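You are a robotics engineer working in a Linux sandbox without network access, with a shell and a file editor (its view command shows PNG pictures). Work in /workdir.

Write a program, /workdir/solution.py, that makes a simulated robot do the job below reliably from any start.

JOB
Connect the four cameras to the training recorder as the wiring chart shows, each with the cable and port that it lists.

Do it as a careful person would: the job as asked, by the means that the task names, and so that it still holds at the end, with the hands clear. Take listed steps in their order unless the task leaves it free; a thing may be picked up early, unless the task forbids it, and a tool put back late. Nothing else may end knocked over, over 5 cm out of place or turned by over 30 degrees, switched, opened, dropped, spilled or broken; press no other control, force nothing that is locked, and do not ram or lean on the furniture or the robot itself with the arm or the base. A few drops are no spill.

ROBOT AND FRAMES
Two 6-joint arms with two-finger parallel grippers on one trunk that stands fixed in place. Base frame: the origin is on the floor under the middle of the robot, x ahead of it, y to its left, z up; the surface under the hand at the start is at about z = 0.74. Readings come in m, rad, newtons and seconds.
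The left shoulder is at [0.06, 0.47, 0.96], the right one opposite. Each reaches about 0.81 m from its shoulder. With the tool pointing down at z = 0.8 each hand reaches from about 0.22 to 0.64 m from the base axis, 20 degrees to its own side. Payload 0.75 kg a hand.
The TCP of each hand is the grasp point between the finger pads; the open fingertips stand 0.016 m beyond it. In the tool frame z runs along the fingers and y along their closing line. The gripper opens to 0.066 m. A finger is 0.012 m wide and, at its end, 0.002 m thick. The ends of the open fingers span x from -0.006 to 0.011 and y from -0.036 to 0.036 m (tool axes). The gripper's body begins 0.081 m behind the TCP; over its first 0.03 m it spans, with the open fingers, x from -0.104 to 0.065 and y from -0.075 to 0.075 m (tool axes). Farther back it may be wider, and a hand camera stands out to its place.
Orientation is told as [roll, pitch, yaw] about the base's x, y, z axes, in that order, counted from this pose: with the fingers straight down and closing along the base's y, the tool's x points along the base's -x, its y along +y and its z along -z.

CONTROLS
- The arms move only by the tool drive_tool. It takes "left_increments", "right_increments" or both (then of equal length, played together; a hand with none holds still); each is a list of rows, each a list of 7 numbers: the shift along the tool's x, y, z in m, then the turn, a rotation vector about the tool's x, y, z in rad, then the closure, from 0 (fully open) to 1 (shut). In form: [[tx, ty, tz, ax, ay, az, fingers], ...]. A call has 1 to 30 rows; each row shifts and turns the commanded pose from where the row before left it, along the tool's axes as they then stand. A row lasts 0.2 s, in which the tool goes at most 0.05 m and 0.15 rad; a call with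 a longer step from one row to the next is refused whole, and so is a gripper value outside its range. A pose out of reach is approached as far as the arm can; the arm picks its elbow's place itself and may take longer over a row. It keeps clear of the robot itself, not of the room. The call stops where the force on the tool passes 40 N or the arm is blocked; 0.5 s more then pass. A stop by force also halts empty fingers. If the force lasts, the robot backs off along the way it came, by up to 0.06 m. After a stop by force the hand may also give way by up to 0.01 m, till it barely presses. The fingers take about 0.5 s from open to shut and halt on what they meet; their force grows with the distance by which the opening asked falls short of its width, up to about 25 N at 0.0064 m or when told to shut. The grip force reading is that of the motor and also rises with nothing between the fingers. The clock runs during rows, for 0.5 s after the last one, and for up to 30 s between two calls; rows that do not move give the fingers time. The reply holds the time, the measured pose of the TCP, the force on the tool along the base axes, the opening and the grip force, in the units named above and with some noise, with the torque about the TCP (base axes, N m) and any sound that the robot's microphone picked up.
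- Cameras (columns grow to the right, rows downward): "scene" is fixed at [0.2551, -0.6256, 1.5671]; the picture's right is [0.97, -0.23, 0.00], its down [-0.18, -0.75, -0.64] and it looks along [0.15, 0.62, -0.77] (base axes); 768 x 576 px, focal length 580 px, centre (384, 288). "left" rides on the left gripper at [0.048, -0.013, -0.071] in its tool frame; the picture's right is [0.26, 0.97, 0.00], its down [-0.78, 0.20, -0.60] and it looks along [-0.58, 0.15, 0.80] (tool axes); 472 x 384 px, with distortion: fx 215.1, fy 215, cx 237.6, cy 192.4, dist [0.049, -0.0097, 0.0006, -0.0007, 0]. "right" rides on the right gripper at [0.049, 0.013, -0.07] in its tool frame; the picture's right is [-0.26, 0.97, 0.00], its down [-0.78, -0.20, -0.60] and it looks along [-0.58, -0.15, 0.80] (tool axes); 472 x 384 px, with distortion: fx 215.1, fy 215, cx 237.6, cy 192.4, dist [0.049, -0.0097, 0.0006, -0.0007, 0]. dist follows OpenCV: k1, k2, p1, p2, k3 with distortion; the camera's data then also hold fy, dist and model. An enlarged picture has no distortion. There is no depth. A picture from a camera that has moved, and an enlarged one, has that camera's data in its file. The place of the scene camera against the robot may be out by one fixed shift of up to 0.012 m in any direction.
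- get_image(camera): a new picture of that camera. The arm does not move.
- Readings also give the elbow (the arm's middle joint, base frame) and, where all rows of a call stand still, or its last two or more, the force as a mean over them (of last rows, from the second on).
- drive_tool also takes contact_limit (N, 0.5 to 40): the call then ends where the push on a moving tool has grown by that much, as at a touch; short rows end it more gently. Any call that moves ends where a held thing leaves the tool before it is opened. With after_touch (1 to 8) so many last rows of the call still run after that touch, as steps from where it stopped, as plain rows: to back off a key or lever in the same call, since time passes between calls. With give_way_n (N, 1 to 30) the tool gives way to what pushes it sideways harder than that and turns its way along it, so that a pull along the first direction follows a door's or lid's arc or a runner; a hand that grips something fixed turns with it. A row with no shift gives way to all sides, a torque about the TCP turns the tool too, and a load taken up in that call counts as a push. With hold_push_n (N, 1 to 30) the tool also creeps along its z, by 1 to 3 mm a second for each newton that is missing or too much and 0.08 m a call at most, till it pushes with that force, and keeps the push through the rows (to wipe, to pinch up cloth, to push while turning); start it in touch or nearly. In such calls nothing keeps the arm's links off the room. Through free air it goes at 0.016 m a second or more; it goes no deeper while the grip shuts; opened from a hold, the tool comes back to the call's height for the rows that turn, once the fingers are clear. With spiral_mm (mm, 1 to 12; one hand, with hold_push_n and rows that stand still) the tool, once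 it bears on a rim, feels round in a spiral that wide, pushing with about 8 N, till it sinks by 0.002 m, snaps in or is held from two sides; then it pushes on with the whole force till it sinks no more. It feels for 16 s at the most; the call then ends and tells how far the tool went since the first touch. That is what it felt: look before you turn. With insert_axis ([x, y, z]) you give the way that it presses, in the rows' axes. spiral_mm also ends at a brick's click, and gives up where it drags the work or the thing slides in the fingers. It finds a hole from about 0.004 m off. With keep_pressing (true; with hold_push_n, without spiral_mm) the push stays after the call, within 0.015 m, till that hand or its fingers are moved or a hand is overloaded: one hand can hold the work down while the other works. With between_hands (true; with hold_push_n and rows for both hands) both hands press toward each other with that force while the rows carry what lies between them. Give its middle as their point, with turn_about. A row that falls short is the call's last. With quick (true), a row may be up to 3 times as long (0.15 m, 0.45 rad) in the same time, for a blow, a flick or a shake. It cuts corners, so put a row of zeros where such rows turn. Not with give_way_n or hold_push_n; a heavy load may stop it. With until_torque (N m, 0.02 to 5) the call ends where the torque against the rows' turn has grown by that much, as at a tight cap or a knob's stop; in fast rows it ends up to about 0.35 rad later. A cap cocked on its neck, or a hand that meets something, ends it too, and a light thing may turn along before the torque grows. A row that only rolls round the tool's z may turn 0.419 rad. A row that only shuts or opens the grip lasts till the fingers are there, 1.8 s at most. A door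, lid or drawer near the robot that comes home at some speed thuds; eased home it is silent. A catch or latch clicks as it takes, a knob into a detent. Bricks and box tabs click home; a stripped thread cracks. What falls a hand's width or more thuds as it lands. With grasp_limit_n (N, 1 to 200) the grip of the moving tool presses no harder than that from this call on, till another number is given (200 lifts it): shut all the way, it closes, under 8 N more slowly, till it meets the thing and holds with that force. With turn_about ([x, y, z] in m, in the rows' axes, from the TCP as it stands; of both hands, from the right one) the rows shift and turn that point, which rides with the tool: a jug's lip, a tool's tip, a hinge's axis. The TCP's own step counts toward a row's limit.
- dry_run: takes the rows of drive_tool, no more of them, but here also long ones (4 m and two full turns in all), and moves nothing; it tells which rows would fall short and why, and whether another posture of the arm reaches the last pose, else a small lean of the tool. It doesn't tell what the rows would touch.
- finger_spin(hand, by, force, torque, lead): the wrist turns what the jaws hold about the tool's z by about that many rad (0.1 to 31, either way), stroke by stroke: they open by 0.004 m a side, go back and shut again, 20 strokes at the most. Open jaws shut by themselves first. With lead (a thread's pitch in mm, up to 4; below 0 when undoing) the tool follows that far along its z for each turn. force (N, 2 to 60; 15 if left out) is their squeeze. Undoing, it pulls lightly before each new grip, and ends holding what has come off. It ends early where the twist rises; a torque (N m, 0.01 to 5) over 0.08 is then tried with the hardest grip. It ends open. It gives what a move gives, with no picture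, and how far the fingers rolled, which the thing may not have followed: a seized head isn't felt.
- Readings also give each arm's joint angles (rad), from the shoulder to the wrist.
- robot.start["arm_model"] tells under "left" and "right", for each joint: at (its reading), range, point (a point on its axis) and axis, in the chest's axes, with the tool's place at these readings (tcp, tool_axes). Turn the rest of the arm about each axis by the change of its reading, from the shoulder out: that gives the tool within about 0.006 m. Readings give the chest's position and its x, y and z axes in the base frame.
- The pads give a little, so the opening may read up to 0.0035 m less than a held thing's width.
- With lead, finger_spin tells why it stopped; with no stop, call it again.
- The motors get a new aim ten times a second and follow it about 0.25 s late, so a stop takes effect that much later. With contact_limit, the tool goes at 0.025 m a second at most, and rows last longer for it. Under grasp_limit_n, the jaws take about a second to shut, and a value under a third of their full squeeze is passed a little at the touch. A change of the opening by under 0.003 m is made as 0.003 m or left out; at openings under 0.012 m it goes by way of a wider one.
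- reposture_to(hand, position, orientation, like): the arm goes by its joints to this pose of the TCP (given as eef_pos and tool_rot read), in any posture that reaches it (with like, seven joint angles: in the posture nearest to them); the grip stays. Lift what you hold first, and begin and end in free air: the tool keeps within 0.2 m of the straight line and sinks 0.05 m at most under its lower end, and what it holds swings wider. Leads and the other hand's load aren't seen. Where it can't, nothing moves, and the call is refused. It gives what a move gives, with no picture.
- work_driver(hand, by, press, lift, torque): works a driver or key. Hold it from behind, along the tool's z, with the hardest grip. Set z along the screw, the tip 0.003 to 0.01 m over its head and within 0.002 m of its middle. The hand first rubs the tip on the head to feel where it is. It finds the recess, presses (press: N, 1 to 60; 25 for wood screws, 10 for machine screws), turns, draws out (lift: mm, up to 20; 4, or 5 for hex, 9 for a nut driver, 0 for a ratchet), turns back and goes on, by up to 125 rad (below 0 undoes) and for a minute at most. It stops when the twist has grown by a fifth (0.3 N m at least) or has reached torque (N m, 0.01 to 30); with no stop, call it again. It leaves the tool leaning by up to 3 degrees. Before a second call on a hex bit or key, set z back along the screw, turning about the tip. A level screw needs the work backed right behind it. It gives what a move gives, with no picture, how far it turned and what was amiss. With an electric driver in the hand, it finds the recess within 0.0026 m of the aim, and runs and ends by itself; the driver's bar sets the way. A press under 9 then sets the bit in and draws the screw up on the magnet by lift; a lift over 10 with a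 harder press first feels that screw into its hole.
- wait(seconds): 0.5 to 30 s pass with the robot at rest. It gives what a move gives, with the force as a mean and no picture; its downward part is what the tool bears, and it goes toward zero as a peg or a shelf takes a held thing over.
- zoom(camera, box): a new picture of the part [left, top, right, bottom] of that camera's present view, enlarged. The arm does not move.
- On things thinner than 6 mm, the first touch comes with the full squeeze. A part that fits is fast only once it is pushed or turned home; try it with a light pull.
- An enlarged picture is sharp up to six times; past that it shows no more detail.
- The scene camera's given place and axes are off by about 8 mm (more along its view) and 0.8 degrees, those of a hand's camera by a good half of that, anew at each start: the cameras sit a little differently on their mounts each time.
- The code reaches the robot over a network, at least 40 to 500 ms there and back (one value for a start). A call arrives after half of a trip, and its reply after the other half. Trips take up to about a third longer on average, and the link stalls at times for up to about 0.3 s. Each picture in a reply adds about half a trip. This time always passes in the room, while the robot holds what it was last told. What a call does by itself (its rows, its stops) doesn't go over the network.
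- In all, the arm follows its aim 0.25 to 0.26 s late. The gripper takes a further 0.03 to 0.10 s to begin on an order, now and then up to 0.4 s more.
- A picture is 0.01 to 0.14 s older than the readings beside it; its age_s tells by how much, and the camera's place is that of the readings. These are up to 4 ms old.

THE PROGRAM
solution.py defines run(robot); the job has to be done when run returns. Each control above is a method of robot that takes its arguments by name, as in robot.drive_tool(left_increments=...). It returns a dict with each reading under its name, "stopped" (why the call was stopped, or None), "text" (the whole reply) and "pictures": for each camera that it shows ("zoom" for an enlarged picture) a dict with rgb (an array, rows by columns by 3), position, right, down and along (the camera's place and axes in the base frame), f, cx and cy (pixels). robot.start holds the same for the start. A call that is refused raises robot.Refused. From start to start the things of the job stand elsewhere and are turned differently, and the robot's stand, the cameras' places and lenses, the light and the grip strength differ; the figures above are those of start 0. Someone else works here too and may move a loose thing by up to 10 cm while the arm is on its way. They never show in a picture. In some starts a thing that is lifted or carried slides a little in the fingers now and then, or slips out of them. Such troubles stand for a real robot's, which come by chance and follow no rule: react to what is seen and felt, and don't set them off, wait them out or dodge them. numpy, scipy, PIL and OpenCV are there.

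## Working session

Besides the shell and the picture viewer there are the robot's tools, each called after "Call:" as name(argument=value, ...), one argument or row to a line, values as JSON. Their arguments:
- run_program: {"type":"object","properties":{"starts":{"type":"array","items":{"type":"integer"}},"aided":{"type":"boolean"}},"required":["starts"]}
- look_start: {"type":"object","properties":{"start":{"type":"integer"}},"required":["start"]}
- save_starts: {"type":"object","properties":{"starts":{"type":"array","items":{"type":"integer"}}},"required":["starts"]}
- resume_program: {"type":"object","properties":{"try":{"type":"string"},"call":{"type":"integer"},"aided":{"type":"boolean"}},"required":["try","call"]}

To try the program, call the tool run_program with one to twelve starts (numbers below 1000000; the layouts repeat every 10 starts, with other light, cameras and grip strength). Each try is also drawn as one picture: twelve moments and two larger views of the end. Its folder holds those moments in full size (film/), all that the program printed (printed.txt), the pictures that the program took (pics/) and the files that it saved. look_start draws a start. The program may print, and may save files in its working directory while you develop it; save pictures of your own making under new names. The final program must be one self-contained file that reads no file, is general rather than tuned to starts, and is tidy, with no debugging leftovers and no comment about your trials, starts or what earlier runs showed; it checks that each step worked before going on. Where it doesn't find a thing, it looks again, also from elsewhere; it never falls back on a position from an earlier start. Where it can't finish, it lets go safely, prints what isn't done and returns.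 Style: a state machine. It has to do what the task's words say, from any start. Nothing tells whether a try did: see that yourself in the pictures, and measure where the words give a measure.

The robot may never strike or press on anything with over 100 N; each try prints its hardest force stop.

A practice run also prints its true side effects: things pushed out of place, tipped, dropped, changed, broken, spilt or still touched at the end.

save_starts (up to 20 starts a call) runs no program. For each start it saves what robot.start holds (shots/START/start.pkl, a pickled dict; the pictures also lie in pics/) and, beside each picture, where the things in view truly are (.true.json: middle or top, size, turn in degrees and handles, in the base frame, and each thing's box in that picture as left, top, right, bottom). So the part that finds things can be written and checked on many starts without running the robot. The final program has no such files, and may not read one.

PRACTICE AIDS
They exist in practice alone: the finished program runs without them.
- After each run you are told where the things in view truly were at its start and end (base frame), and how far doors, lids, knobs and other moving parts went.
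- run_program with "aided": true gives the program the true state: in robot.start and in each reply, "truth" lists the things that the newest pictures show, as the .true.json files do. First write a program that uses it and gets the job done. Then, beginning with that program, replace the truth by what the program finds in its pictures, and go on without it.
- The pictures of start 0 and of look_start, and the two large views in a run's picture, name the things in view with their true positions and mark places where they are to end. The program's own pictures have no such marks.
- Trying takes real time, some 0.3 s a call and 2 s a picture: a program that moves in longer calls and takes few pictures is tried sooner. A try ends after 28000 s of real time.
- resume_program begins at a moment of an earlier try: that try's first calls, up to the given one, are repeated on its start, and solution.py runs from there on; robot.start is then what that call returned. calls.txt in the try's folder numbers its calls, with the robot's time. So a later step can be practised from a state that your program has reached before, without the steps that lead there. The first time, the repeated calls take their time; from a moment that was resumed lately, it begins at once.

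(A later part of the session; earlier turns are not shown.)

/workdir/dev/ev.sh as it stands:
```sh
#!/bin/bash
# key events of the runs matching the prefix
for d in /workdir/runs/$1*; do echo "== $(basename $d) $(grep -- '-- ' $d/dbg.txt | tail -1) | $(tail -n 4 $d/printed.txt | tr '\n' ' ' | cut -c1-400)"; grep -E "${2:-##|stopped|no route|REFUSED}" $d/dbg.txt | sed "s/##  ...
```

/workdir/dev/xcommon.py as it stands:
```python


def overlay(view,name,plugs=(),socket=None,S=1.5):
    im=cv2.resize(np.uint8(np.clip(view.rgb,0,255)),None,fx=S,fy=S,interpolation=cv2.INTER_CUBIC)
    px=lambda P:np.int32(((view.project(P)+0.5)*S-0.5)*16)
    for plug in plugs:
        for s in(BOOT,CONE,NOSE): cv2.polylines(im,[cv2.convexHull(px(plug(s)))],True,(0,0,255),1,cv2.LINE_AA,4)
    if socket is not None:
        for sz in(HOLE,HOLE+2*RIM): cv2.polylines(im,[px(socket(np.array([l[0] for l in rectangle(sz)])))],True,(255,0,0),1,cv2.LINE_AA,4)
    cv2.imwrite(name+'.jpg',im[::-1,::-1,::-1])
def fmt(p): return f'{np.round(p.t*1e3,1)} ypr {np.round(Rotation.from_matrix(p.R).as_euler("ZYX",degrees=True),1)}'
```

```bash
cd /workdir && dev/ev.sh 027 "\] (enter|seat|## home|## not|   .text)" 150 | sed 's/^\[[0-9]*\] //' | tr '\n' ';' | sed 's/;enter/\nenter/g; s/;==/\n==/; s/seat //g; s/, / /g' | cut -c1-700
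```

```text
== 027_start0 [2478] -- finish t 3696 cpu 231 | Not done: the purple cable's camera is not connected. Not done: the orange cable's camera is not connected. Not done: the orange cable's recorder port is not connected. Not done: the green cable's recorder port is not connected. 
enter [-2.8 -0. 5.3] [1.4 -1.6 2.7] [3.3 -0.6 4. ] [3.1 1.9 1. ] [5.9 -0.3 -1.2];5 [8.6 -0.3 -1.2] [-17.9 -22.0 3.1];6 [10.2 -0.4 -1.2] [-20.2 -20.5 3.8];7 [11. -0.3 -1. ] [-17.7 -13.9 5.1];12 [11.1 -0.4 -0.9] [-24.0 -17.0 2.3];17 [13.9 -0.1 -0.8] [-0.3 0.8 -0.8];not home [13.9 -0.1 -0.8]
enter [-4.3 1.7 4.6] [0.1 -1.4 2.3] [0.2 -1.3 2.4] [1.9 0.6 -0. ];5 [4.5 0.6 -0.2] [-14.3 8.8 2.1];6 [7.2 0.6 0.2] [-15.8 10.0 2.2];7 [8.1 0.4 0.1] [-21.6 11.9 5.3];12 [9.8 0.5 -0.1] [-25.1 11.3 2.7];[text] heard: snap;13 [12.9 0.8 -0.1] [-21.3 8.0 2.3];home green camera [13.8 0.4 0.1] face 0.2
enter [-2.7 -1.7 3.6] [0.8 -0.1 3.6] [0.9 -0.1 3.4] [1.4 0.4 1. ] [4. 0.6 0.2];5 [6.4 1. 1. ] [-11.8 1.7 3.4];6 [8.4 1.4 0.7] [-14.6 3.5 1.7];7 [10.6 1.3 0.8] [-17.5 5.5 3.7];[text] heard: snap;8 [13.9 1.7 0.8] [-17.9 5.1 4.1];home red camera [14.4 1.6 0.6] face 0.9
enter [-3.9 0.6 1.7] [0.4 0.5 3.2] [1.7 -0.4 3.5] [2.6 1.1 0.4] [5. -0.1 -0.9];5 [6.9 -0.1 -0.9] [-15.1 -13.2 0.6];6 [8.9 -0.4 -1.1] [-17.7 -14.4 1.4];7 [9.1 -0.5 -1. ] [-21.3 -16.2 1.9];12 [11. 0.1 -0.7] [-24.4 -15.6 0.0];[text] heard: snap;13 [14. 0. -0.6] [-19.2 -10.1 0.1];home red port [14.6 0. -0.8] face 1.7
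enter [-3.7 -0.5 3.6] [1.1 -0.2 3.4] [1.4 -0.2 3.4] [2.3 1.1 1. ] [4.4 -0. -0. ];5 [8.1 0. -0.1] [-15.7 -15.8 1.4];6 [9.7 0.1 0.1] [-18.7 -18.0 1.6];7 [12.4 0.6 -0.1] [-19.0 -17.8 4.4];[text] heard: snap;8 [15.2 0.4 0. ] [-18.4 -11.5 4.6];home purple port [15.1 0.4 -0. ] face 1.4
== 027_start15 [832] -- finish t 1487 cpu 37 | Not done: the purple cable's camera is not connected. Not done: the green cable's camera is not connected. Not done: the green cable's recorder port is not connected. Not done: the red cable's camera is not connected. 
enter [-2.4 1. 4.3] [-1.1 0.6 0.4] [-0.3 2.1 5.4] [2.1 2.3 4.3];5 [3. 2.5 4.3] [-24.2 -28.4 7.4];10 [3.5 2.4 4.3] [-21.9 -16.2 6.7];15 [5.2 2.4 4.5] [-13.6 8.1 4.8];16 [5.6 2.7 4.6] [-7.7 -13.5 -0.2];not home [5.6 2.7 4.6]
enter [-4. -1.2 2. ] [-0.4 -1.9 2.6] [1.9 -2.2 3.1] [3.7 0.2 1. ];5 [5.2 0.5 0.8] [-17.3 -22.3 4.5];10 [7.4 0.6 1.2] [-18.6 -17.1 2.7];11 [9. 0.6 1.2] [-13.8 -4.8 1.3];12 [9.4 0.6 1.1] [-17.9 -7.8 3.9];17 [10.2 0.7 1.1] [-16.1 4.8 2.6];22 [13.4 0.4 2.5] [-28.5 -16.1 1.0];[text] heard: snap;23 [15.7 0.9 3.4] [-8.0 -11.9 1.1];home purple port [15.8 1.1 3.4] face 1.9
enter [-2.8 0.1 4.6] [-0.9 0.4 2.6] [-0.7 0.3 2.5] [1.3 -0.5 0.7];5 [2.4 -0.2 0.4] [-17.4 15.5 0.7];10 [6.1 0.2 2.5] [-21.8 15.6 1.7];11 [6.6 -0.1 3.1] [-28.8 21.3 1.2];16 [7.5 -0.2 3. ] [2.5 -3.7 1.6];not home [7.5 -0.2 3. ]
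enter [-3.7 -1.4 3.5] [1. 1.3 3.4] [1.1 0.4 2.5] [3.1 0.8 0.8];5 [6.7 1.2 1. ] [-14.5 -7.4 0.2];6 [9.1 1.4 1.1] [-19.5 -8.6 0.5];7 [11.3 1.8 1.2] [-20.3 -8.7 1.0];8 [12.7 1.7 1.1] [-20.5 -8.3 1.7];[text] heard: snap;13 [14.7 1.9 1. ] [-30.0 -9.8 2.9];home orange camera [14.6 2. 0.9] face 1.1
enter [-2.7 -0.7 3.5] [1.1 -0.2 3. ] [1.9 1.4 4.3] [3.3 -0.6 0.6] [3.6 0.5 -0.9];5 [6.2 -0. -0.9] [-15.0 -12.4 3.8];6 [8.5 -0.1 0. ] [-16.4 -11.2 3.6];7 [10. 0.2 0.1] [-22.6 -18.7 5.3];8 [10.9 0.2 0.2] [-24.5 -19.4 7.6];13 [13.9 0.4 1.9] [-24.4 -14.4 3.2];[text] heard: snap;14 [16.1 0.5 2.3] [-27.7 -17.2 3.1];home orange port [16. 0.8 2.2] face 1.9
enter [-2.5 -0. 3.1] [0.2 0.5 0.4] [1.6 1.7 0.4] [4.5 0.9 -1.3];5 [6.5 1.3 -1.4] [-18.0 20.7 4.3];6 [7.9 1.3 -1.6] [-22.4 24.8 5.4];11 [10.1 1.6 -1.5] [-4.1 7.4 2.0];not home [10.1 1.6 -1.5]
enter [-2.6 -0.3 4.4] [-0.2 0.9 0.7] [0.6 1.1 0.9] [3.8 0.6 -1. ];5 [6.4 1. -1.2] [-16.9 20.4 5.1];6 [7.8 1. -1.2] [-19.9 20.8 5.3];11 [9.4 1.1 0.3] [-2.5 3.3 0.6];not home [9.4 1.1 0.3]
enter [-4.9 0.6 5. ] [0.5 -0.5 4. ] [0.5 -0.4 4.6] [2.2 1.1 -0.8];5 [5.1 1.3 -0.5] [-16.0 17.3 3.1];6 [7.7 1.4 -0.6] [-17.4 14.9 2.4];7 [8.9 1.3 -0.8] [-25.0 26.0 4.4];[text] heard: snap;12 [13.2 1.7 -1. ] [-21.1 15.0 1.0];home red port [13.9 1.6 -1. ] face 0.5;
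```

```bash
cd /workdir; wc -l src/*.py; cat dev/build.sh; cat src/60_job.py
```

```text
   90 src/10_geometry.py
  215 src/20_arm.py
  146 src/30_vision.py
  279 src/40_models.py
  153 src/50_hand.py
  138 src/55_plan.py
  380 src/60_job.py
 1401 total
#!/bin/bash
# usage: build.sh [extra-files...]   (RESUME="('022_start0',120)" in the environment to resume)
cd /workdir; cat src/[1-6]*.py dev/xcommon.py "$@" dev/logwrap.py > solution.py
[ -n "$RESUME" ] && echo "RESUME=$RESUME" >> solution.py
python3 -m py_compile solution.py


# ---------------------------------------------------------------- the job

CABLE_COUNT = 4
MOST_PICKS = 60
CARRY_Z = TABLE_Z + 0.085
WAGGING = (0.02, 0.045, 0, -0.045, -0.02, 0.02, 0.045, 0, -0.045, 0)


class Job:
    """The state machine: each state is a method that returns the next one, or None at the end."""

    def __init__(self, robot):
        readings = dict(robot.start)
        self.hands = [Hand(robot, side, readings) for side in ('left', 'right')]
        self.hand = self.hands[0]
        self.cables, self.sockets, self.views = [], [], []
        self.pick = self.held = self.target = None
        self.picks_left, self.tries_left, self.face_depth = MOST_PICKS, 0, 0.0

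    def run(self):
        state = self.calibrate
        while state:
            checkpoint(self, state)  #D
            state = state()

    # ------------------------------------------------------------ helpers

    def park(self, hand):
        return hand.go(tool_pose([0.27, 0.4 * hand.sign, 1.08]))

    def use(self, hand):
        if hand is not self.hand:
            self.park(self.hand)
        self.hand = hand
        return hand

    def note_devices(self):
        for hand in self.hands:
            hand.obstacles = [STAND] + [box for s in self.sockets if s.rough for box in s.boxes(hand)]

    @property
    def tip(self):
        """The held plug's tip in the socket's frame: depth, aside and up, in mm."""
        return (self.target.inverse @ self.hand.pose @ self.held)(NOSE_TIP) / MM

    def aimed(self, depth, aside, up):
        """The tool's pose that puts the tip there."""
        return at_socket(self.target, self.held, depth * MM, aside * MM, up * MM)

    def push(self, poses, inward, upward=0.0):
        """Follow the poses with the tip pushing (N); False if the arm was stopped."""
        return self.hand.follow(poses, self.target.R @ [inward, 0, upward], self.held(NOSE_TIP), 0) is not None

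    def well_held(self):
        """Whether the fingers hold the boot squarely by its sides, so that it can be plugged in."""
        offset = self.pick.grip.held.step_to(self.held)
        return (abs(self.hand.width - BOOT_WIDTH + MM) < 1.3 * MM and abs(offset[3]) < 5 * DEG and offset[2] > -5 * MM
                and can_insert(self.hand, self.pick.socket, self.held))

    def fit_held(self, view, wide=False):
        """Measure how the plug sits between the fingers; True if it shows there."""
        model = plug_model(self.pick.cable, view.near_finger)
        starts = [np.zeros(6)]
        if wide:
            starts += [np.r_[x, 0, 0, 0, pitch, 0] for x in (-5 * MM, 0, 5 * MM) for pitch in (-0.25, 0, 0.25)]
        fit = max((fit_edges(view, model, view.tool @ self.held.nudged(start), [3 * MM] * 3 + [0.08, 0.15, 0.08],
                             (14, 10, 7, 5, 3, 2, 2)) for start in starts), key=lambda fit: fit.count)
        dbg('held', fit.count, round(fit.share, 2), fmt(self.pick.grip.held.inverse @ view.tool.inverse @ fit.pose), 'w', self.hand.width)  #D
        shot(view, 'held', fit.pose)  #D
        if fit.share < 0.6 or fit.count < 40:
            return not wide and self.fit_held(view, True)
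        self.held = view.tool.inverse @ fit.pose
        return True

    def fit_lying(self, shift, span):
        """Measure the plug below the hand; the picture, or None if it does not show."""
        pick = self.pick
        view = self.hand.look(pick.plug(BOOT_MIDDLE), 2.8)
        score, pose = best_heading(view, plug_evidence(view, pick.cable, view.fingers), pick.plug(BOOT_MIDDLE),
                                   pick.plug.heading + np.arange(-span, span + 1, 4) * DEG, shift)
        fit = fit_edges(view, plug_model(pick.cable, view.fingers), pose, [0.01] * 3 + [0.05, 0.05, 0.2],
                        (10, 7, 5, 3, 2, 2))
        dbg('lying', round(score, 2), fit.count, round(fit.share, 2), fmt(fit.pose))  #D
        shot(view, 'lying', fit.pose)  #D
        if score < 0.5 or fit.share < 0.35:
            return None
        pick.plug = level(fit.pose(BOOT_MIDDLE), fit.pose.heading) @ Pose(-BOOT_MIDDLE)
        return view

    # ------------------------------------------------------------ getting to know the place

    def calibrate(self):
        self.park(self.hands[1])
        for hand in self.hands:
            self.use(hand).open_to(FULL_OPENING)
            for x, y, z in ((0.33, 0.12, 0.93), (0.3, 0.25, 0.88), (0.33, 0.04, 0.88), (0.3, 0.4, 0.9)):
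                if hand.go(tool_pose([x, y * hand.sign, z], 0, -12 * DEG)) and hand.calibrate():
                    break
            dbg('calibrated', hand.side, hand.offset * 1e3, hand.white)  #D
        return self.read_chart

    def read_chart(self):
        """Both hands look at the chart; its level bars also tell how each is twisted."""
        rows = []
        for hand in self.hands[::-1]:
            self.use(hand)
            for y, z in ((0, 0.995), (0, 0.95), (0, 1.05), (0.1, 1.0), (-0.1, 1.0), (0, 0.9), (0, 1.12)):
                if not hand.go(hand.vantage(np.array([0.7, y, z]), 0.48, 88 * DEG)):
                    continue
                seen, slants = chart_rows(hand.look(np.array([0.7, y, z - 0.04]), 1.5))
                rows += [row for row in seen if all(abs(wrap(row[1] - known[1])) > 10 * DEG for known in rows)]
                dbg('chart', hand.side, np.array([row[1] for row in seen]) / DEG, np.array(slants) / DEG)  #D
                if len(slants) > 1:
                    hand.correct(-Z * np.median(slants))
                    if len(rows) >= CABLE_COUNT:
                        break
        self.cables = [Cable(row, [other[1] for other in rows]) for row in rows]
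        self.sockets = [socket for cable in self.cables for socket in cable.sockets]
        return self.find_devices if len(rows) > 1 else self.finish

    def find_devices(self):
        for x, y in ((0.49, 0.3), (0.49, 0.04), (0.49, -0.3), (0.49, -0.1), (0.52, 0.2), (0.46, 0.42),
                     (0.52, -0.2), (0.46, -0.42), (0.55, 0.01)):
            hand, point = self.use(self.hands[int(y < 0)]), np.array([x, y, SOCKET_Z + 0.01])
            if not hand.go(hand.vantage(point, 0.34, 57 * DEG)):
                continue
            for aside in (Y * 0.08, -Y * 0.08):
                faces = [Pose(point + aside + X * depth) for depth in (-0.05, 0, 0.05)]
                seen = identify_sockets(hand.look(point + aside, 2.4), self.sockets, faces, (0.16, 0.05))
                dbg('far', y, [socket.name for socket in seen])  #D
                for socket, pose in seen.items():
                    socket.rough = socket.rough or pose
            if all(socket.rough for socket in self.sockets):
                break
        self.note_devices()
        return self.measure_sockets

    def measure_sockets(self):
        """Each hand takes a close look at the sockets that it may reach."""
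        for hand in self.hands[::-1]:
            sockets = [s for s in self.sockets if s.rough and s.rough.t[1] * hand.sign > -0.13]
            for socket in sorted(sockets, key=lambda s: -s.rough.t[1] * hand.sign):
                for distance, slope, heading in ((0.15, 48, 0), (0.16, 36, 0), (0.16, 52, -15), (0.19, 60, -8)):
                    guess = socket.pose_for(hand)
                    pose = hand.vantage(guess.t, distance, slope * DEG, heading * DEG * hand.sign)
                    if hand.side in socket.poses and socket.framed or not hand.can(pose, 0.012):
                        continue
                    if hand.chain.posture(pose)[4] < 0.2 or not self.use(hand).go(pose):
                        continue
                    view = hand.look(guess(Z * (-0.008 if socket.framed else 0.012)), 2.3)
                    seen = identify_sockets(view, self.sockets, [level(guess.t, 0)], (0.06, 0.035))
                    dbg('near', hand.side, [(s.name, fmt(p)) for s, p in seen.items()])  #D
                    for other, place in seen.items():
                        other.poses[hand.side] = place
                    if socket in seen:
                        break
        self.note_devices()
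        return self.survey

    # ------------------------------------------------------------ fetching a plug

    def survey(self):
        """Look over the bench and choose the next plug."""
        cables = [cable for cable in self.cables if cable.open_sockets]
        if not cables or not self.picks_left:
            return self.finish
        self.picks_left -= 1
        begun = {cable for cable in cables if any(socket.filled for socket in cable.sockets)}
        middle = np.mean([socket.rough.t[0] for socket in self.sockets if socket.rough]) - 0.17
        own = self.hand.sign
        self.views, picks = [], []
        for x, y in ((0, 0.11 * own), (0, -0.11 * own), (0, 0.34 * own), (0, 0.55 * own), (0, -0.34 * own),
                     (0, -0.55 * own), (-0.1, 0), (0.1, 0), (-0.1, 0.25), (0.1, 0.25), (-0.1, -0.25), (0.1, -0.25)):
            hand = self.use(self.hands[int(y < 0)] if abs(y) > 0.2 else self.hand)
            point = np.array([middle + x, y, TABLE_Z])
            lean = np.arctan2(max(0.08 - y * hand.sign, -0.02), 0.4)
            hand.open_to(FULL_OPENING, 0)
            if not hand.go(hand.vantage(point - Y * hand.sign * 0.05, 0.42, 10 * DEG, 0, lean + 7 * DEG)):
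                continue
            self.views.append(hand.look(point + X * 0.03, 2.0))
            sightings = [plug for cable in cables for plug in loose_plugs(self.views[-1], hand, cable)]
            dbg('survey', hand.side, y, [(s.cable.name, round(s.score, 2), *np.round(s.pose.t[:2], 3), round(s.pose.heading / DEG)) for s in sightings])  #D
            shot(self.views[-1], 'survey', *[s.pose for s in sightings])  #D
            picks += plan_picks(sightings, self.hands)
            if len(self.views) > 1 and picks and begun <= {pick.cable for pick in picks}:
                break
        if not picks:
            return self.finish
        self.pick = min(picks, key=lambda pick: pick.cost)
        self.tries_left = 3
        return self.approach

    def approach(self):
        """Hover over the plug, and plan again from the closer view."""
        pick, hand = self.pick, self.use(self.pick.hand)
        say('pick', pick.socket.name, hand.side, pick.grip.name, 'direct' if pick.direct else 'relay', np.round(pick.plug.t[:2], 3), round(pick.plug.heading / DEG), round(pick.cost, 1))  #D
        hand.open_to(FULL_OPENING, 0)
        hover = backed(pick.plug @ pick.grip.tool, HOVER)
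        if not hand.go(hover):
            return self.setback
        view = hand.look(pick.plug(BOOT_MIDDLE), 1.7)
        sightings = loose_plugs(view, hand, pick.cable)
        shot(view, 'hover', *[s.pose for s in sightings])  #D
        picks = plan_picks([s for s in sightings if np.linalg.norm(s.pose.t - pick.plug.t) < 0.08], self.hands)
        if not picks:
            return self.setback
        self.pick = min(picks, key=lambda other: other.cost + 1.5 * (other.hand is not hand)
                        + 3 * (other.socket is not pick.socket))
        self.views.append(view)
        self.tries_left -= 1
        shift, angle = hover.distance(backed(self.pick.plug @ self.pick.grip.tool, HOVER))
        if self.pick.hand is not hand or (angle > 0.6 and self.tries_left > 0):
            return self.approach if self.tries_left >= 0 else self.setback
        return self.grasp

    def grasp(self):
        """Come down on the plug in steps, measuring it anew, and pinch it."""
        pick, hand, grip = self.pick, self.hand, self.pick.grip
        dbg('grasp', pick.socket.name, grip.name, pick.direct, fmt(pick.plug))  #D
        if not hand.go(backed(pick.plug @ grip.tool, 0.045)):
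            return self.setback
        view = self.fit_lying(0.015, 12)
        if view is None:
            return self.setback
        opening, back = min(((grip.span + margin * MM, back * MM) for margin in (12, 9, 6) for back in (0, 3, -3, 6)),
                            key=lambda way: clutter(view, pick.plug, pick.plug @ grip.placed(*way), way[0])
                            + 2 * abs(way[1]) - 2 * way[0])
        tool = grip.placed(opening, back)
        dbg('opening', opening, back, clutter(view, pick.plug, pick.plug @ tool, opening))  #D
        hand.open_to(opening, 0)
        if not hand.glide((pick.plug @ tool).shifted(Z * 0.014)) or self.fit_lying(5 * MM, 4) is None:
            return self.setback
        hand.place((pick.plug @ tool).shifted(Z * 0.011), 1.5 * MM, 2)
        hand.place(pick.plug @ tool, 1.5 * MM, 2)
        dbg('down', np.round(hand.pose.step_to(pick.plug @ tool) * 1e3, 1))  #D
        hand.open_to(0, 5)
        self.held = Pose(grip.held.t, grip.held.R) @ Pose(X * back)
        return self.lift

    def lift(self):
        hand = self.hand
        dbg('width', hand.width)  #D
        if hand.width < 7 * MM:
            return self.setback
        hand.glide(hand.pose.shifted(Z * 0.025))
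        seen = self.fit_held(hand.look((hand.pose @ self.held)(-X * 8 * MM), 4))
        self.tries_left = 4
        return self.carry if seen and self.well_held() else self.lay_down

    def lay_down(self):
        """Put the plug where it is easier to take, for this hand or the other."""
        hand = self.hand
        place = resting_place(self.pick, self.held, self.hands, self.views)
        say('lay down', place and fmt(place))  #D
        if place is not None:
            tool = place @ self.held.inverse
            if hand.go(tool.shifted(Z * 0.02), CARRY_Z - 0.02):
                hand.glide(tool.shifted(Z * MM), 6 * MM)
        return self.let_go

    def setback(self):
        say('setback')  #D
        self.pick.socket.setbacks += 1
        return self.let_go

    def let_go(self):
        hand = self.hand
        if hand.width < 0.022:
            hand.open_to(0.018)
            hand.open_to(0.024)
        hand.glide(hand.pose.shifted(Z * 0.02))
        hand.glide(backed(hand.pose, 0.03), 0.02)
        return self.survey

    # ------------------------------------------------------------ plugging in

    def carry(self):
        hand = self.hand
        self.target = self.pick.socket.poses[hand.side]
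        if hand.go(at_socket(self.target, self.held, -0.04, 0, 0.01), CARRY_Z):
            return self.align
        return self.lay_down

    def align(self):
        """Close in on the socket, low and a little to its side so that the camera sees both it and the plug."""
        hand, socket = self.hand, self.pick.socket
        self.tries_left -= 1
        for gap, aside in ((26, 6), (11, 4)):
            if not hand.glide(self.aimed(-gap, -aside * hand.sign, -3)):
                return self.lay_down
            view = hand.look(((hand.pose @ self.held).t + self.target.t) / 2, 3.4)
            if hand.width < 7 * MM:
                return self.setback
            if gap > 20 and not (self.fit_held(view) and self.well_held()):
                return self.lay_down
            plug = view.tool @ self.held
            hidden = view.fingers | grow(view.mask(plug(NOSE), plug(BOOT)) | view.coloured & (view.saturation > 0.3), 3)
            places = match_sockets(view, self.target, socket.framed, hidden, [(gap / 2 + 2) * MM] * 2)
            fit = fit_edges(view, socket_model(socket.framed, hidden), places[0][1],
                            [8 * MM] * 3 + [0.015] * 3, (6, 4, 3, 2)) if places else Fit(self.target)
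            dbg('socket', places and round(places[0][0], 2), fit.count, round(fit.share, 2), fmt(fit.pose), 'tip', np.round((fit.pose.inverse @ plug)(NOSE_TIP) * 1e3, 1))  #D
            shot(view, 'align', plug, socket=fit.pose)  #D
            if fit.share > 0.6:
                self.target = fit.pose
            elif gap > 20:
                return self.align if self.tries_left > 0 else self.lay_down
        return self.enter

    def enter(self):
        """Touch the face just above the socket, and wag the tip down over it until it slips in."""
        hand = self.hand
        hand.move([self.aimed(-8, 0, 6.5), self.aimed(-5.5, 0, 5.5), self.aimed(-3, 0, 4.5)])
        trace = [self.tip]  #D
        if hand.follow([self.aimed(-0.5, 0, 4), self.aimed(1.2, 0, 3.5)], rest=0) is None:
            return self.withdraw
        trace += [self.tip]  #D
        self.push([self.aimed(1.2, 0, 3.5)], 2.5)
        trace += [self.tip]  #D
        self.face_depth = min(self.tip[0], 2.8)
        for _ in range(4):
            depth, aside, up = self.tip
            if depth > self.face_depth + 1.5 or up < -4.5:
                break
            self.push([self.aimed(self.face_depth, aside * (k == 0) / 2, up - 0.35 * (k + 1)) @ Pose(R=turn(Z * wag))
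                       for k, wag in enumerate(WAGGING)], 2.5, -0.5)
            trace += [self.tip]  #D
        dbg('enter', *np.round(trace, 1))  #D
        return self.seat

    def seat(self):
        """Push straight on, harder whenever the plug stalls, until its latch is heard."""
        force = 5
        while force <= (30 if self.tip[0] > self.face_depth + 2.5 else 10) and self.tip[0] < 22:
            depth, aside, up = self.tip
            moved = self.push([self.aimed(depth + step, aside, up) for step in (1, 2)], force)
            dbg('seat', force, np.round(self.tip, 1), self.hand.readings[self.hand.side + '_ft_force'])  #D
            if any(sound in self.hand.readings['heard'] for sound in ('snap', 'click')):
                return self.release
            if not moved:
                break
            force += 5 if self.tip[0] < depth + 1.5 else 1
        return self.withdraw

    def withdraw(self):
        """Draw the plug back for another try, unless it turns out to be home and fast."""
        hand = self.hand
        say('not home', np.round(self.tip, 1))  #D
        self.push([hand.pose], 0)
        shot(hand.look(self.target.t, 4), 'stuck', hand.pose @ self.held, socket=self.target)  #D
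        depth, aside, up = self.tip
        self.push([self.aimed(depth - step, aside, up) for step in (1, 2, 3)], -3)
        if self.tip[0] > 12 and self.fit_held(hand.look(self.target.t, 4)) and self.tip[0] > 12.5:
            return self.release
        hand.follow(hand.pose.line_to(self.aimed(-12, aside, up), 4 * MM, 0.1))
        return self.align if self.tries_left > 0 else self.lay_down

    def release(self):
        hand = self.hand
        self.push([hand.pose] * 2, 0)
        say('home', self.pick.socket.name, np.round(self.tip, 1), 'face', round(self.face_depth, 1))  #D
        self.pick.socket.filled = True
        hand.open_to(0.024)
        hand.follow(hand.pose.line_to(backed(hand.pose, 0.03), 0.01, 0.1) + [backed(hand.pose, 0.05), backed(hand.pose, 0.07)])
        shot(hand.look(self.target.t, 5), 'released')  #D
        return self.survey

    def finish(self):
        for hand in self.hands:
            self.park(hand)
        if len(self.cables) < CABLE_COUNT:
            print(f'Not done: only {len(self.cables)} rows of the chart could be read.')
        for socket in self.sockets:
            if not socket.filled:
                print(f'Not done: {socket.name} is not connected.')


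def run(robot):
    Job(robot).run()
```

```bash
cd /workdir; cat src/10_geometry.py src/20_arm.py
```

```text
"""Wire the cameras to the recorder as the wall chart shows."""
from itertools import islice

import cv2
import numpy as np
from scipy.ndimage import gaussian_filter1d, map_coordinates
from scipy.spatial import cKDTree
from scipy.spatial.transform import Rotation

MM = 1e-3
DEG = np.pi / 180
X, Y, Z = np.eye(3)
TABLE_Z = 0.74
FINGERS_DOWN = np.diag([-1.0, 1.0, -1.0])


# ---------------------------------------------------------------- geometry

def turn(vector):
    return cv2.Rodrigues(np.asarray(vector, float))[0]


def turn_vector(matrix):
    return Rotation.from_matrix(matrix).as_rotvec()


def unit(vectors):
    return vectors / (np.linalg.norm(vectors, axis=-1, keepdims=True) + 1e-12)


def wrap(angle):
    return (angle + np.pi) % (2 * np.pi) - np.pi


def orthonormal(matrix):
    u, _, vt = np.linalg.svd(matrix)
    return u @ vt


class Pose:
    """A place t with axes R."""

    def __init__(self, t=(0, 0, 0), R=np.eye(3)):
        self.t, self.R = np.array(t, float), np.array(R, float)

    def __matmul__(self, other):
        return Pose(self.R @ other.t + self.t, self.R @ other.R)

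    def __call__(self, points):
        return np.asarray(points) @ self.R.T + self.t

    @property
    def inverse(self):
        return Pose(-self.R.T @ self.t, self.R.T)

    @property
    def heading(self):
        return np.arctan2(self.R[1, 0], self.R[0, 0])

    def shifted(self, offset):
        return Pose(self.t + offset, self.R)

    def nudged(self, step):
        """Shift by step[:3] and turn by step[3:], both in the pose's own axes."""
        return self @ Pose(step[:3], turn(step[3:]))

    def step_to(self, other):
        return np.r_[self.R.T @ (other.t - self.t), turn_vector(self.R.T @ other.R)]

    def distance(self, other):
        step = self.step_to(other)
        return np.linalg.norm(step[:3]), np.linalg.norm(step[3:])

    def line_to(self, other, stride, swing):
        """Poses along the straight way to other, which is the last of them."""
        length, angle = self.distance(other)
        count = max(1, int(np.ceil(max(length / stride, angle / swing))))
        step = self.step_to(other)
        return [self.nudged(step * (i + 1) / count) for i in range(count)]


def level(point, heading):
    return Pose(point, turn(Z * heading))


def tool_pose(point, heading=0.0, tilt=0.0):
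    """The tool facing along heading, its fingers tilted forward from straight down."""
    return Pose(point, turn(Z * heading) @ turn(-Y * tilt) @ FINGERS_DOWN)


# ---------------------------------------------------------------- arms

FULL_OPENING = 0.066
JOINTS = [0, 1, 3, 4, 5, 6]
UPPER_ARM, UPPER_ARM_LEAN, FOREARM, WRIST_TO_TCP = 0.3059, 0.196, 0.3, 0.1997
LONGEST_REACH = 0.597
JOINT_STIFFNESS = np.array([172, 150, 220, 50, 100, 42])


class Chain:
    """Kinematics of one arm. The real tool is turned by twist from the one that is read."""

    def __init__(self, model, chest):
        self.zero = np.array(model['at'])[JOINTS]
        self.limits = np.array(model['range'])[JOINTS]
        self.points = chest(np.array(model['point'])[JOINTS])
        self.axes = unit(np.array(model['axis'])[JOINTS] @ chest.R.T)
        self.tool = chest @ Pose(model['tcp'], orthonormal(np.array(model['tool_axes']).T))
        self.shoulder, self.twist = self.points[1], Pose()

    def forward(self, q):
        """The tool's pose and its Jacobian."""
        R, t, axes, points = np.eye(3), np.zeros(3), [], []
        for axis, point, angle in zip(self.axes, self.points, q - self.zero):
            axes.append(R @ axis)
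            points.append(R @ point + t)
            joint = turn(axis * angle)
            t, R = t + R @ (point - joint @ point), R @ joint
        tool = Pose(t, R) @ self.tool @ self.twist
        return tool, np.vstack([np.cross(axes, tool.t - np.array(points)).T, np.transpose(axes)])

    def solve(self, pose, q):
        """The joint angles near q that give the pose, or None."""
        for _ in range(30):
            tool, J = self.forward(q)
            error = np.r_[pose.t - tool.t, turn_vector(pose.R @ tool.R.T)]
            if np.abs(error).max() < 1e-5:
                return q
            step = np.linalg.solve(J.T @ J + 1e-6 * np.eye(6), J.T @ error)
            q = q + step * min(1.0, 0.4 / np.abs(step).max())
        return None

    def posture(self, pose, spare=0.0):
        """The elbow-up joint angles for the pose, or None if it is not within easy reach."""
        pose = pose @ self.twist.inverse
        x, y, z = pose(-Z * WRIST_TO_TCP) - self.shoulder
        length, azimuth, slope = np.linalg.norm([x, y, z]), np.arctan2(y, x), np.arctan2(np.hypot(x, y), z)
        if length > LONGEST_REACH - spare or np.hypot(x, y) < 0.12:
            return None
        upper = slope - np.arccos((UPPER_ARM ** 2 + length ** 2 - FOREARM ** 2) / (2 * UPPER_ARM * length))
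        fore = slope + np.arccos((FOREARM ** 2 + length ** 2 - UPPER_ARM ** 2) / (2 * FOREARM * length))
        R, way = (turn(Z * azimuth) @ turn(Y * fore)).T @ pose.R, np.sign(self.axes[0, 2])
        q = np.array([way * azimuth, upper - UPPER_ARM_LEAN, fore - upper + UPPER_ARM_LEAN,
                      way * np.arctan2(R[1, 2], R[0, 2]), np.arccos(np.clip(R[2, 2], -1, 1)),
                      way * np.arctan2(R[2, 1], -R[2, 0])])
        room = np.minimum(q - self.limits[:, 0], self.limits[:, 1] - q).min()
        return q if room > 0.05 + 10 * spare and q[4] > 0.06 and abs(q[3]) < 2.4 else None

    def swing(self, start, goal, stride):
        """Poses along the straight way to the goal, turning the way round that the wrist can."""
        headings = []
        for pose in (start, goal):
            x, y, _ = pose(-Z * WRIST_TO_TCP) - self.shoulder
            azimuth = np.arctan2(y, x)
            headings.append(azimuth + wrap(np.arctan2(-pose.R[0, 1], pose.R[1, 1]) - azimuth))
        sweep = headings[1] - headings[0]
        step = start.step_to(Pose(goal.t, turn(-Z * sweep) @ goal.R))
        count = int(max(np.linalg.norm(step[:3]) / stride, (abs(sweep) + np.linalg.norm(step[3:])) / 0.12)) + 1
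        poses = [start.nudged(step * (i + 1) / count) for i in range(count)]
        return [Pose(pose.t, turn(Z * sweep * (i + 1) / count) @ pose.R) for i, pose in enumerate(poses)]


class Arm:
    """One arm with its gripper. Its joints are soft and stick within a band around their aim,
    so a fine move leads each joint by the edge of that band, and by more where it has to push."""

    def __init__(self, robot, side, readings):
        self.robot, self.side, self.readings = robot, side, readings
        self.sign = 1 if side == 'left' else -1
        chest = Pose(readings['chest position'], np.array(readings['chest axes']).T)
        self.chain = Chain(readings['arm_model'][side], chest)
        self.aim = self.pose
        self.closure = float(np.clip(1 - self.width / FULL_OPENING, 0, 1))
        self.upper_edge = np.array([3, 5, 7, 3, 0, 2]) * 1e-3
        self.shoulder_play = 0.074
        self.strain = np.zeros(6)

    @property
    def pose(self):
        R = Rotation.from_euler('xyz', self.readings[self.side + '_tool_rot']).as_matrix()
        return Pose(self.readings[self.side + '_eef_pos'], R @ FINGERS_DOWN) @ self.chain.twist

    @property
    def joints(self):
        rough = np.array(self.readings[self.side + '_joint angles'])[JOINTS]
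        fine = self.chain.solve(self.pose, rough)
        return rough if fine is None else fine

    @property
    def width(self):
        return self.readings[self.side + '_width']

    @property
    def lead(self):
        """How far each joint's aim is ahead of the joint."""
        q = self.joints
        aimed = self.chain.solve(self.aim, q)
        return self.upper_edge.copy() if aimed is None else aimed - q

    def lever(self, q):
        return max(0.25, abs(self.chain.forward(q)[1][2, 1]))

    def band(self, q):
        """The width of each joint's band; the shoulder's grows with the arm's weight on it."""
        return np.array([0.005, self.shoulder_play * self.lever(q), 0.011, 0.004, 0.005, 0.004])

    def correct(self, twist):
        """Take note that the tool is really turned by so much more (its own axes)."""
        self.chain.twist, self.aim = (pose @ Pose(R=turn(twist)) for pose in (self.chain.twist, self.aim))

    def drive(self, aims, rest=0):
        """Pass through the aims, then rest for some rows; True if nothing stopped the arm."""
        aims = [pose for a, b in zip([self.aim] + aims, aims) for pose in a.line_to(b, 0.045, 0.14)]
        aims += (aims[-1:] or [self.aim]) * rest
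        for first in range(0, len(aims), 30):
            rows = []
            for aim in aims[first:first + 30]:
                step = np.round(self.aim.step_to(aim).reshape(2, 3) @ self.chain.twist.R.T, 4)
                rows.append([*map(float, step.ravel()), self.closure])
                self.aim = self.aim.nudged((step @ self.chain.twist.R).ravel())
            self.readings['heard'] = ''
            self.readings.update(self.robot.drive_tool(**{self.side + '_increments': rows}))
            if self.readings['stopped']:
                self.aim, self.strain = self.pose, np.zeros(6)
                return False
        return True

    def open_to(self, width, rest=3):
        self.closure = round(float(np.clip(1 - width / FULL_OPENING, 0, 1)), 3)
        self.drive([], rest)

    def follow(self, poses, force=np.zeros(3), at=np.zeros(3), rest=1):
        """Pass through the poses, pushing with a force (base axes) at a point of the tool.
        Gives the joints' planned path, or None if the arm was stopped."""
        path, aims = [self.joints], []
        lead = np.clip(self.lead - self.strain, self.upper_edge - self.band(path[0]), self.upper_edge)
        torque = self.chain.forward(path[0])[1].T @ np.r_[force, np.cross(self.pose.R @ at, force)]
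        self.strain = torque / JOINT_STIFFNESS
        for pose in poses:
            q = self.chain.solve(pose, path[-1])
            if q is None:
                return None
            step = q - path[-1]
            before, lead = lead, np.where(np.abs(step) > 2e-4, self.upper_edge - (step < 0) * self.band(q), lead)
            if not aims and np.abs(lead - before).max() > 0.02:
                aims.append(self.chain.forward(path[-1] + lead + self.strain)[0])
            aims.append(self.chain.forward(q + lead + self.strain)[0])
            path.append(q)
        return np.array(path) if self.drive(aims, rest) else None

    def move(self, poses):
        """Follow the poses through free air, and learn from where the joints come to rest."""
        path = self.follow(poses)
        if path is not None:
            self.learn_band(path)
        return path is not None

    def glide(self, goal, stride=0.012):
        return self.move(self.pose.line_to(goal, stride, 0.08))

    def learn_band(self, path):
        """A joint that has surely moved one way at last rests at that edge of its band."""
        q, lead, steps = self.joints, self.lead, np.diff(path, axis=0)
        way, band = np.sign(steps[-1]), self.band(q)
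        onward = np.cumprod(steps[::-1] * way > -2e-4, axis=0)
        run = (steps[::-1] * way * onward).sum(0)
        sure = (run > 0.004 + band / 3) | (onward[-1] > 0) & (run > 1e-3) & ((q - path[0]) * way > 2e-3)
        edge = np.where(sure, lead + (way < 0) * band, np.clip(self.upper_edge, lead, lead + band))
        if sure[1] and way[1] < 0:
            self.shoulder_play = np.clip(self.shoulder_play - 0.6 * (edge - self.upper_edge)[1] / self.lever(q), 0.03, 0.13)
            edge[1] = self.upper_edge[1]
        self.upper_edge = np.clip(self.upper_edge + 0.75 * (edge - self.upper_edge), -0.05, 0.05)

    def place(self, goal, tolerance=1.2 * MM, tries=3):
        """Bring the tool's reading close to the goal; False if something stops it."""
        for _ in range(tries):
            if not self.glide(goal):
                return False
            length, angle = self.pose.distance(goal)
            if length < tolerance and angle < tolerance * 20:
                break
        return True


# ---------------------------------------------------------------- keeping clear

def lattice(xs, ys, zs):
    return np.stack(np.meshgrid(xs, ys, zs), -1).reshape(-1, 3)


GRIPPER = np.vstack([
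    lattice([-30, 30], np.linspace(-75, 75, 7), [-75, -110]),
    lattice([-95], [-28, 0, 28], [-105]), lattice([-105], [-28, 0, 28], [-130]), lattice([-62], [-20, 20], [-90]),
    lattice([65], [-25, 0, 25], [-68, -92]), lattice([-42, 42], [-42, 0, 42], [-150, -200, -240]),
    lattice([-2, 8], [-14, 14], [16]), lattice([-11, 14], [-26, 26], [-12]), lattice([-20, 20], [-38, 38], [-40])]) * MM
STAND = (Pose(), [-1, -1, 0], [0.168, 1, 0.89])


def clearance(boxes, points):
    """How far the points stay out of the boxes, each given by a pose and two corners."""
    gaps = []
    for pose, low, high in boxes:
        local = (points - pose.t) @ pose.R
        gaps.append(np.maximum(low - local, local - high).max(1).min())
    return min(gaps)
```

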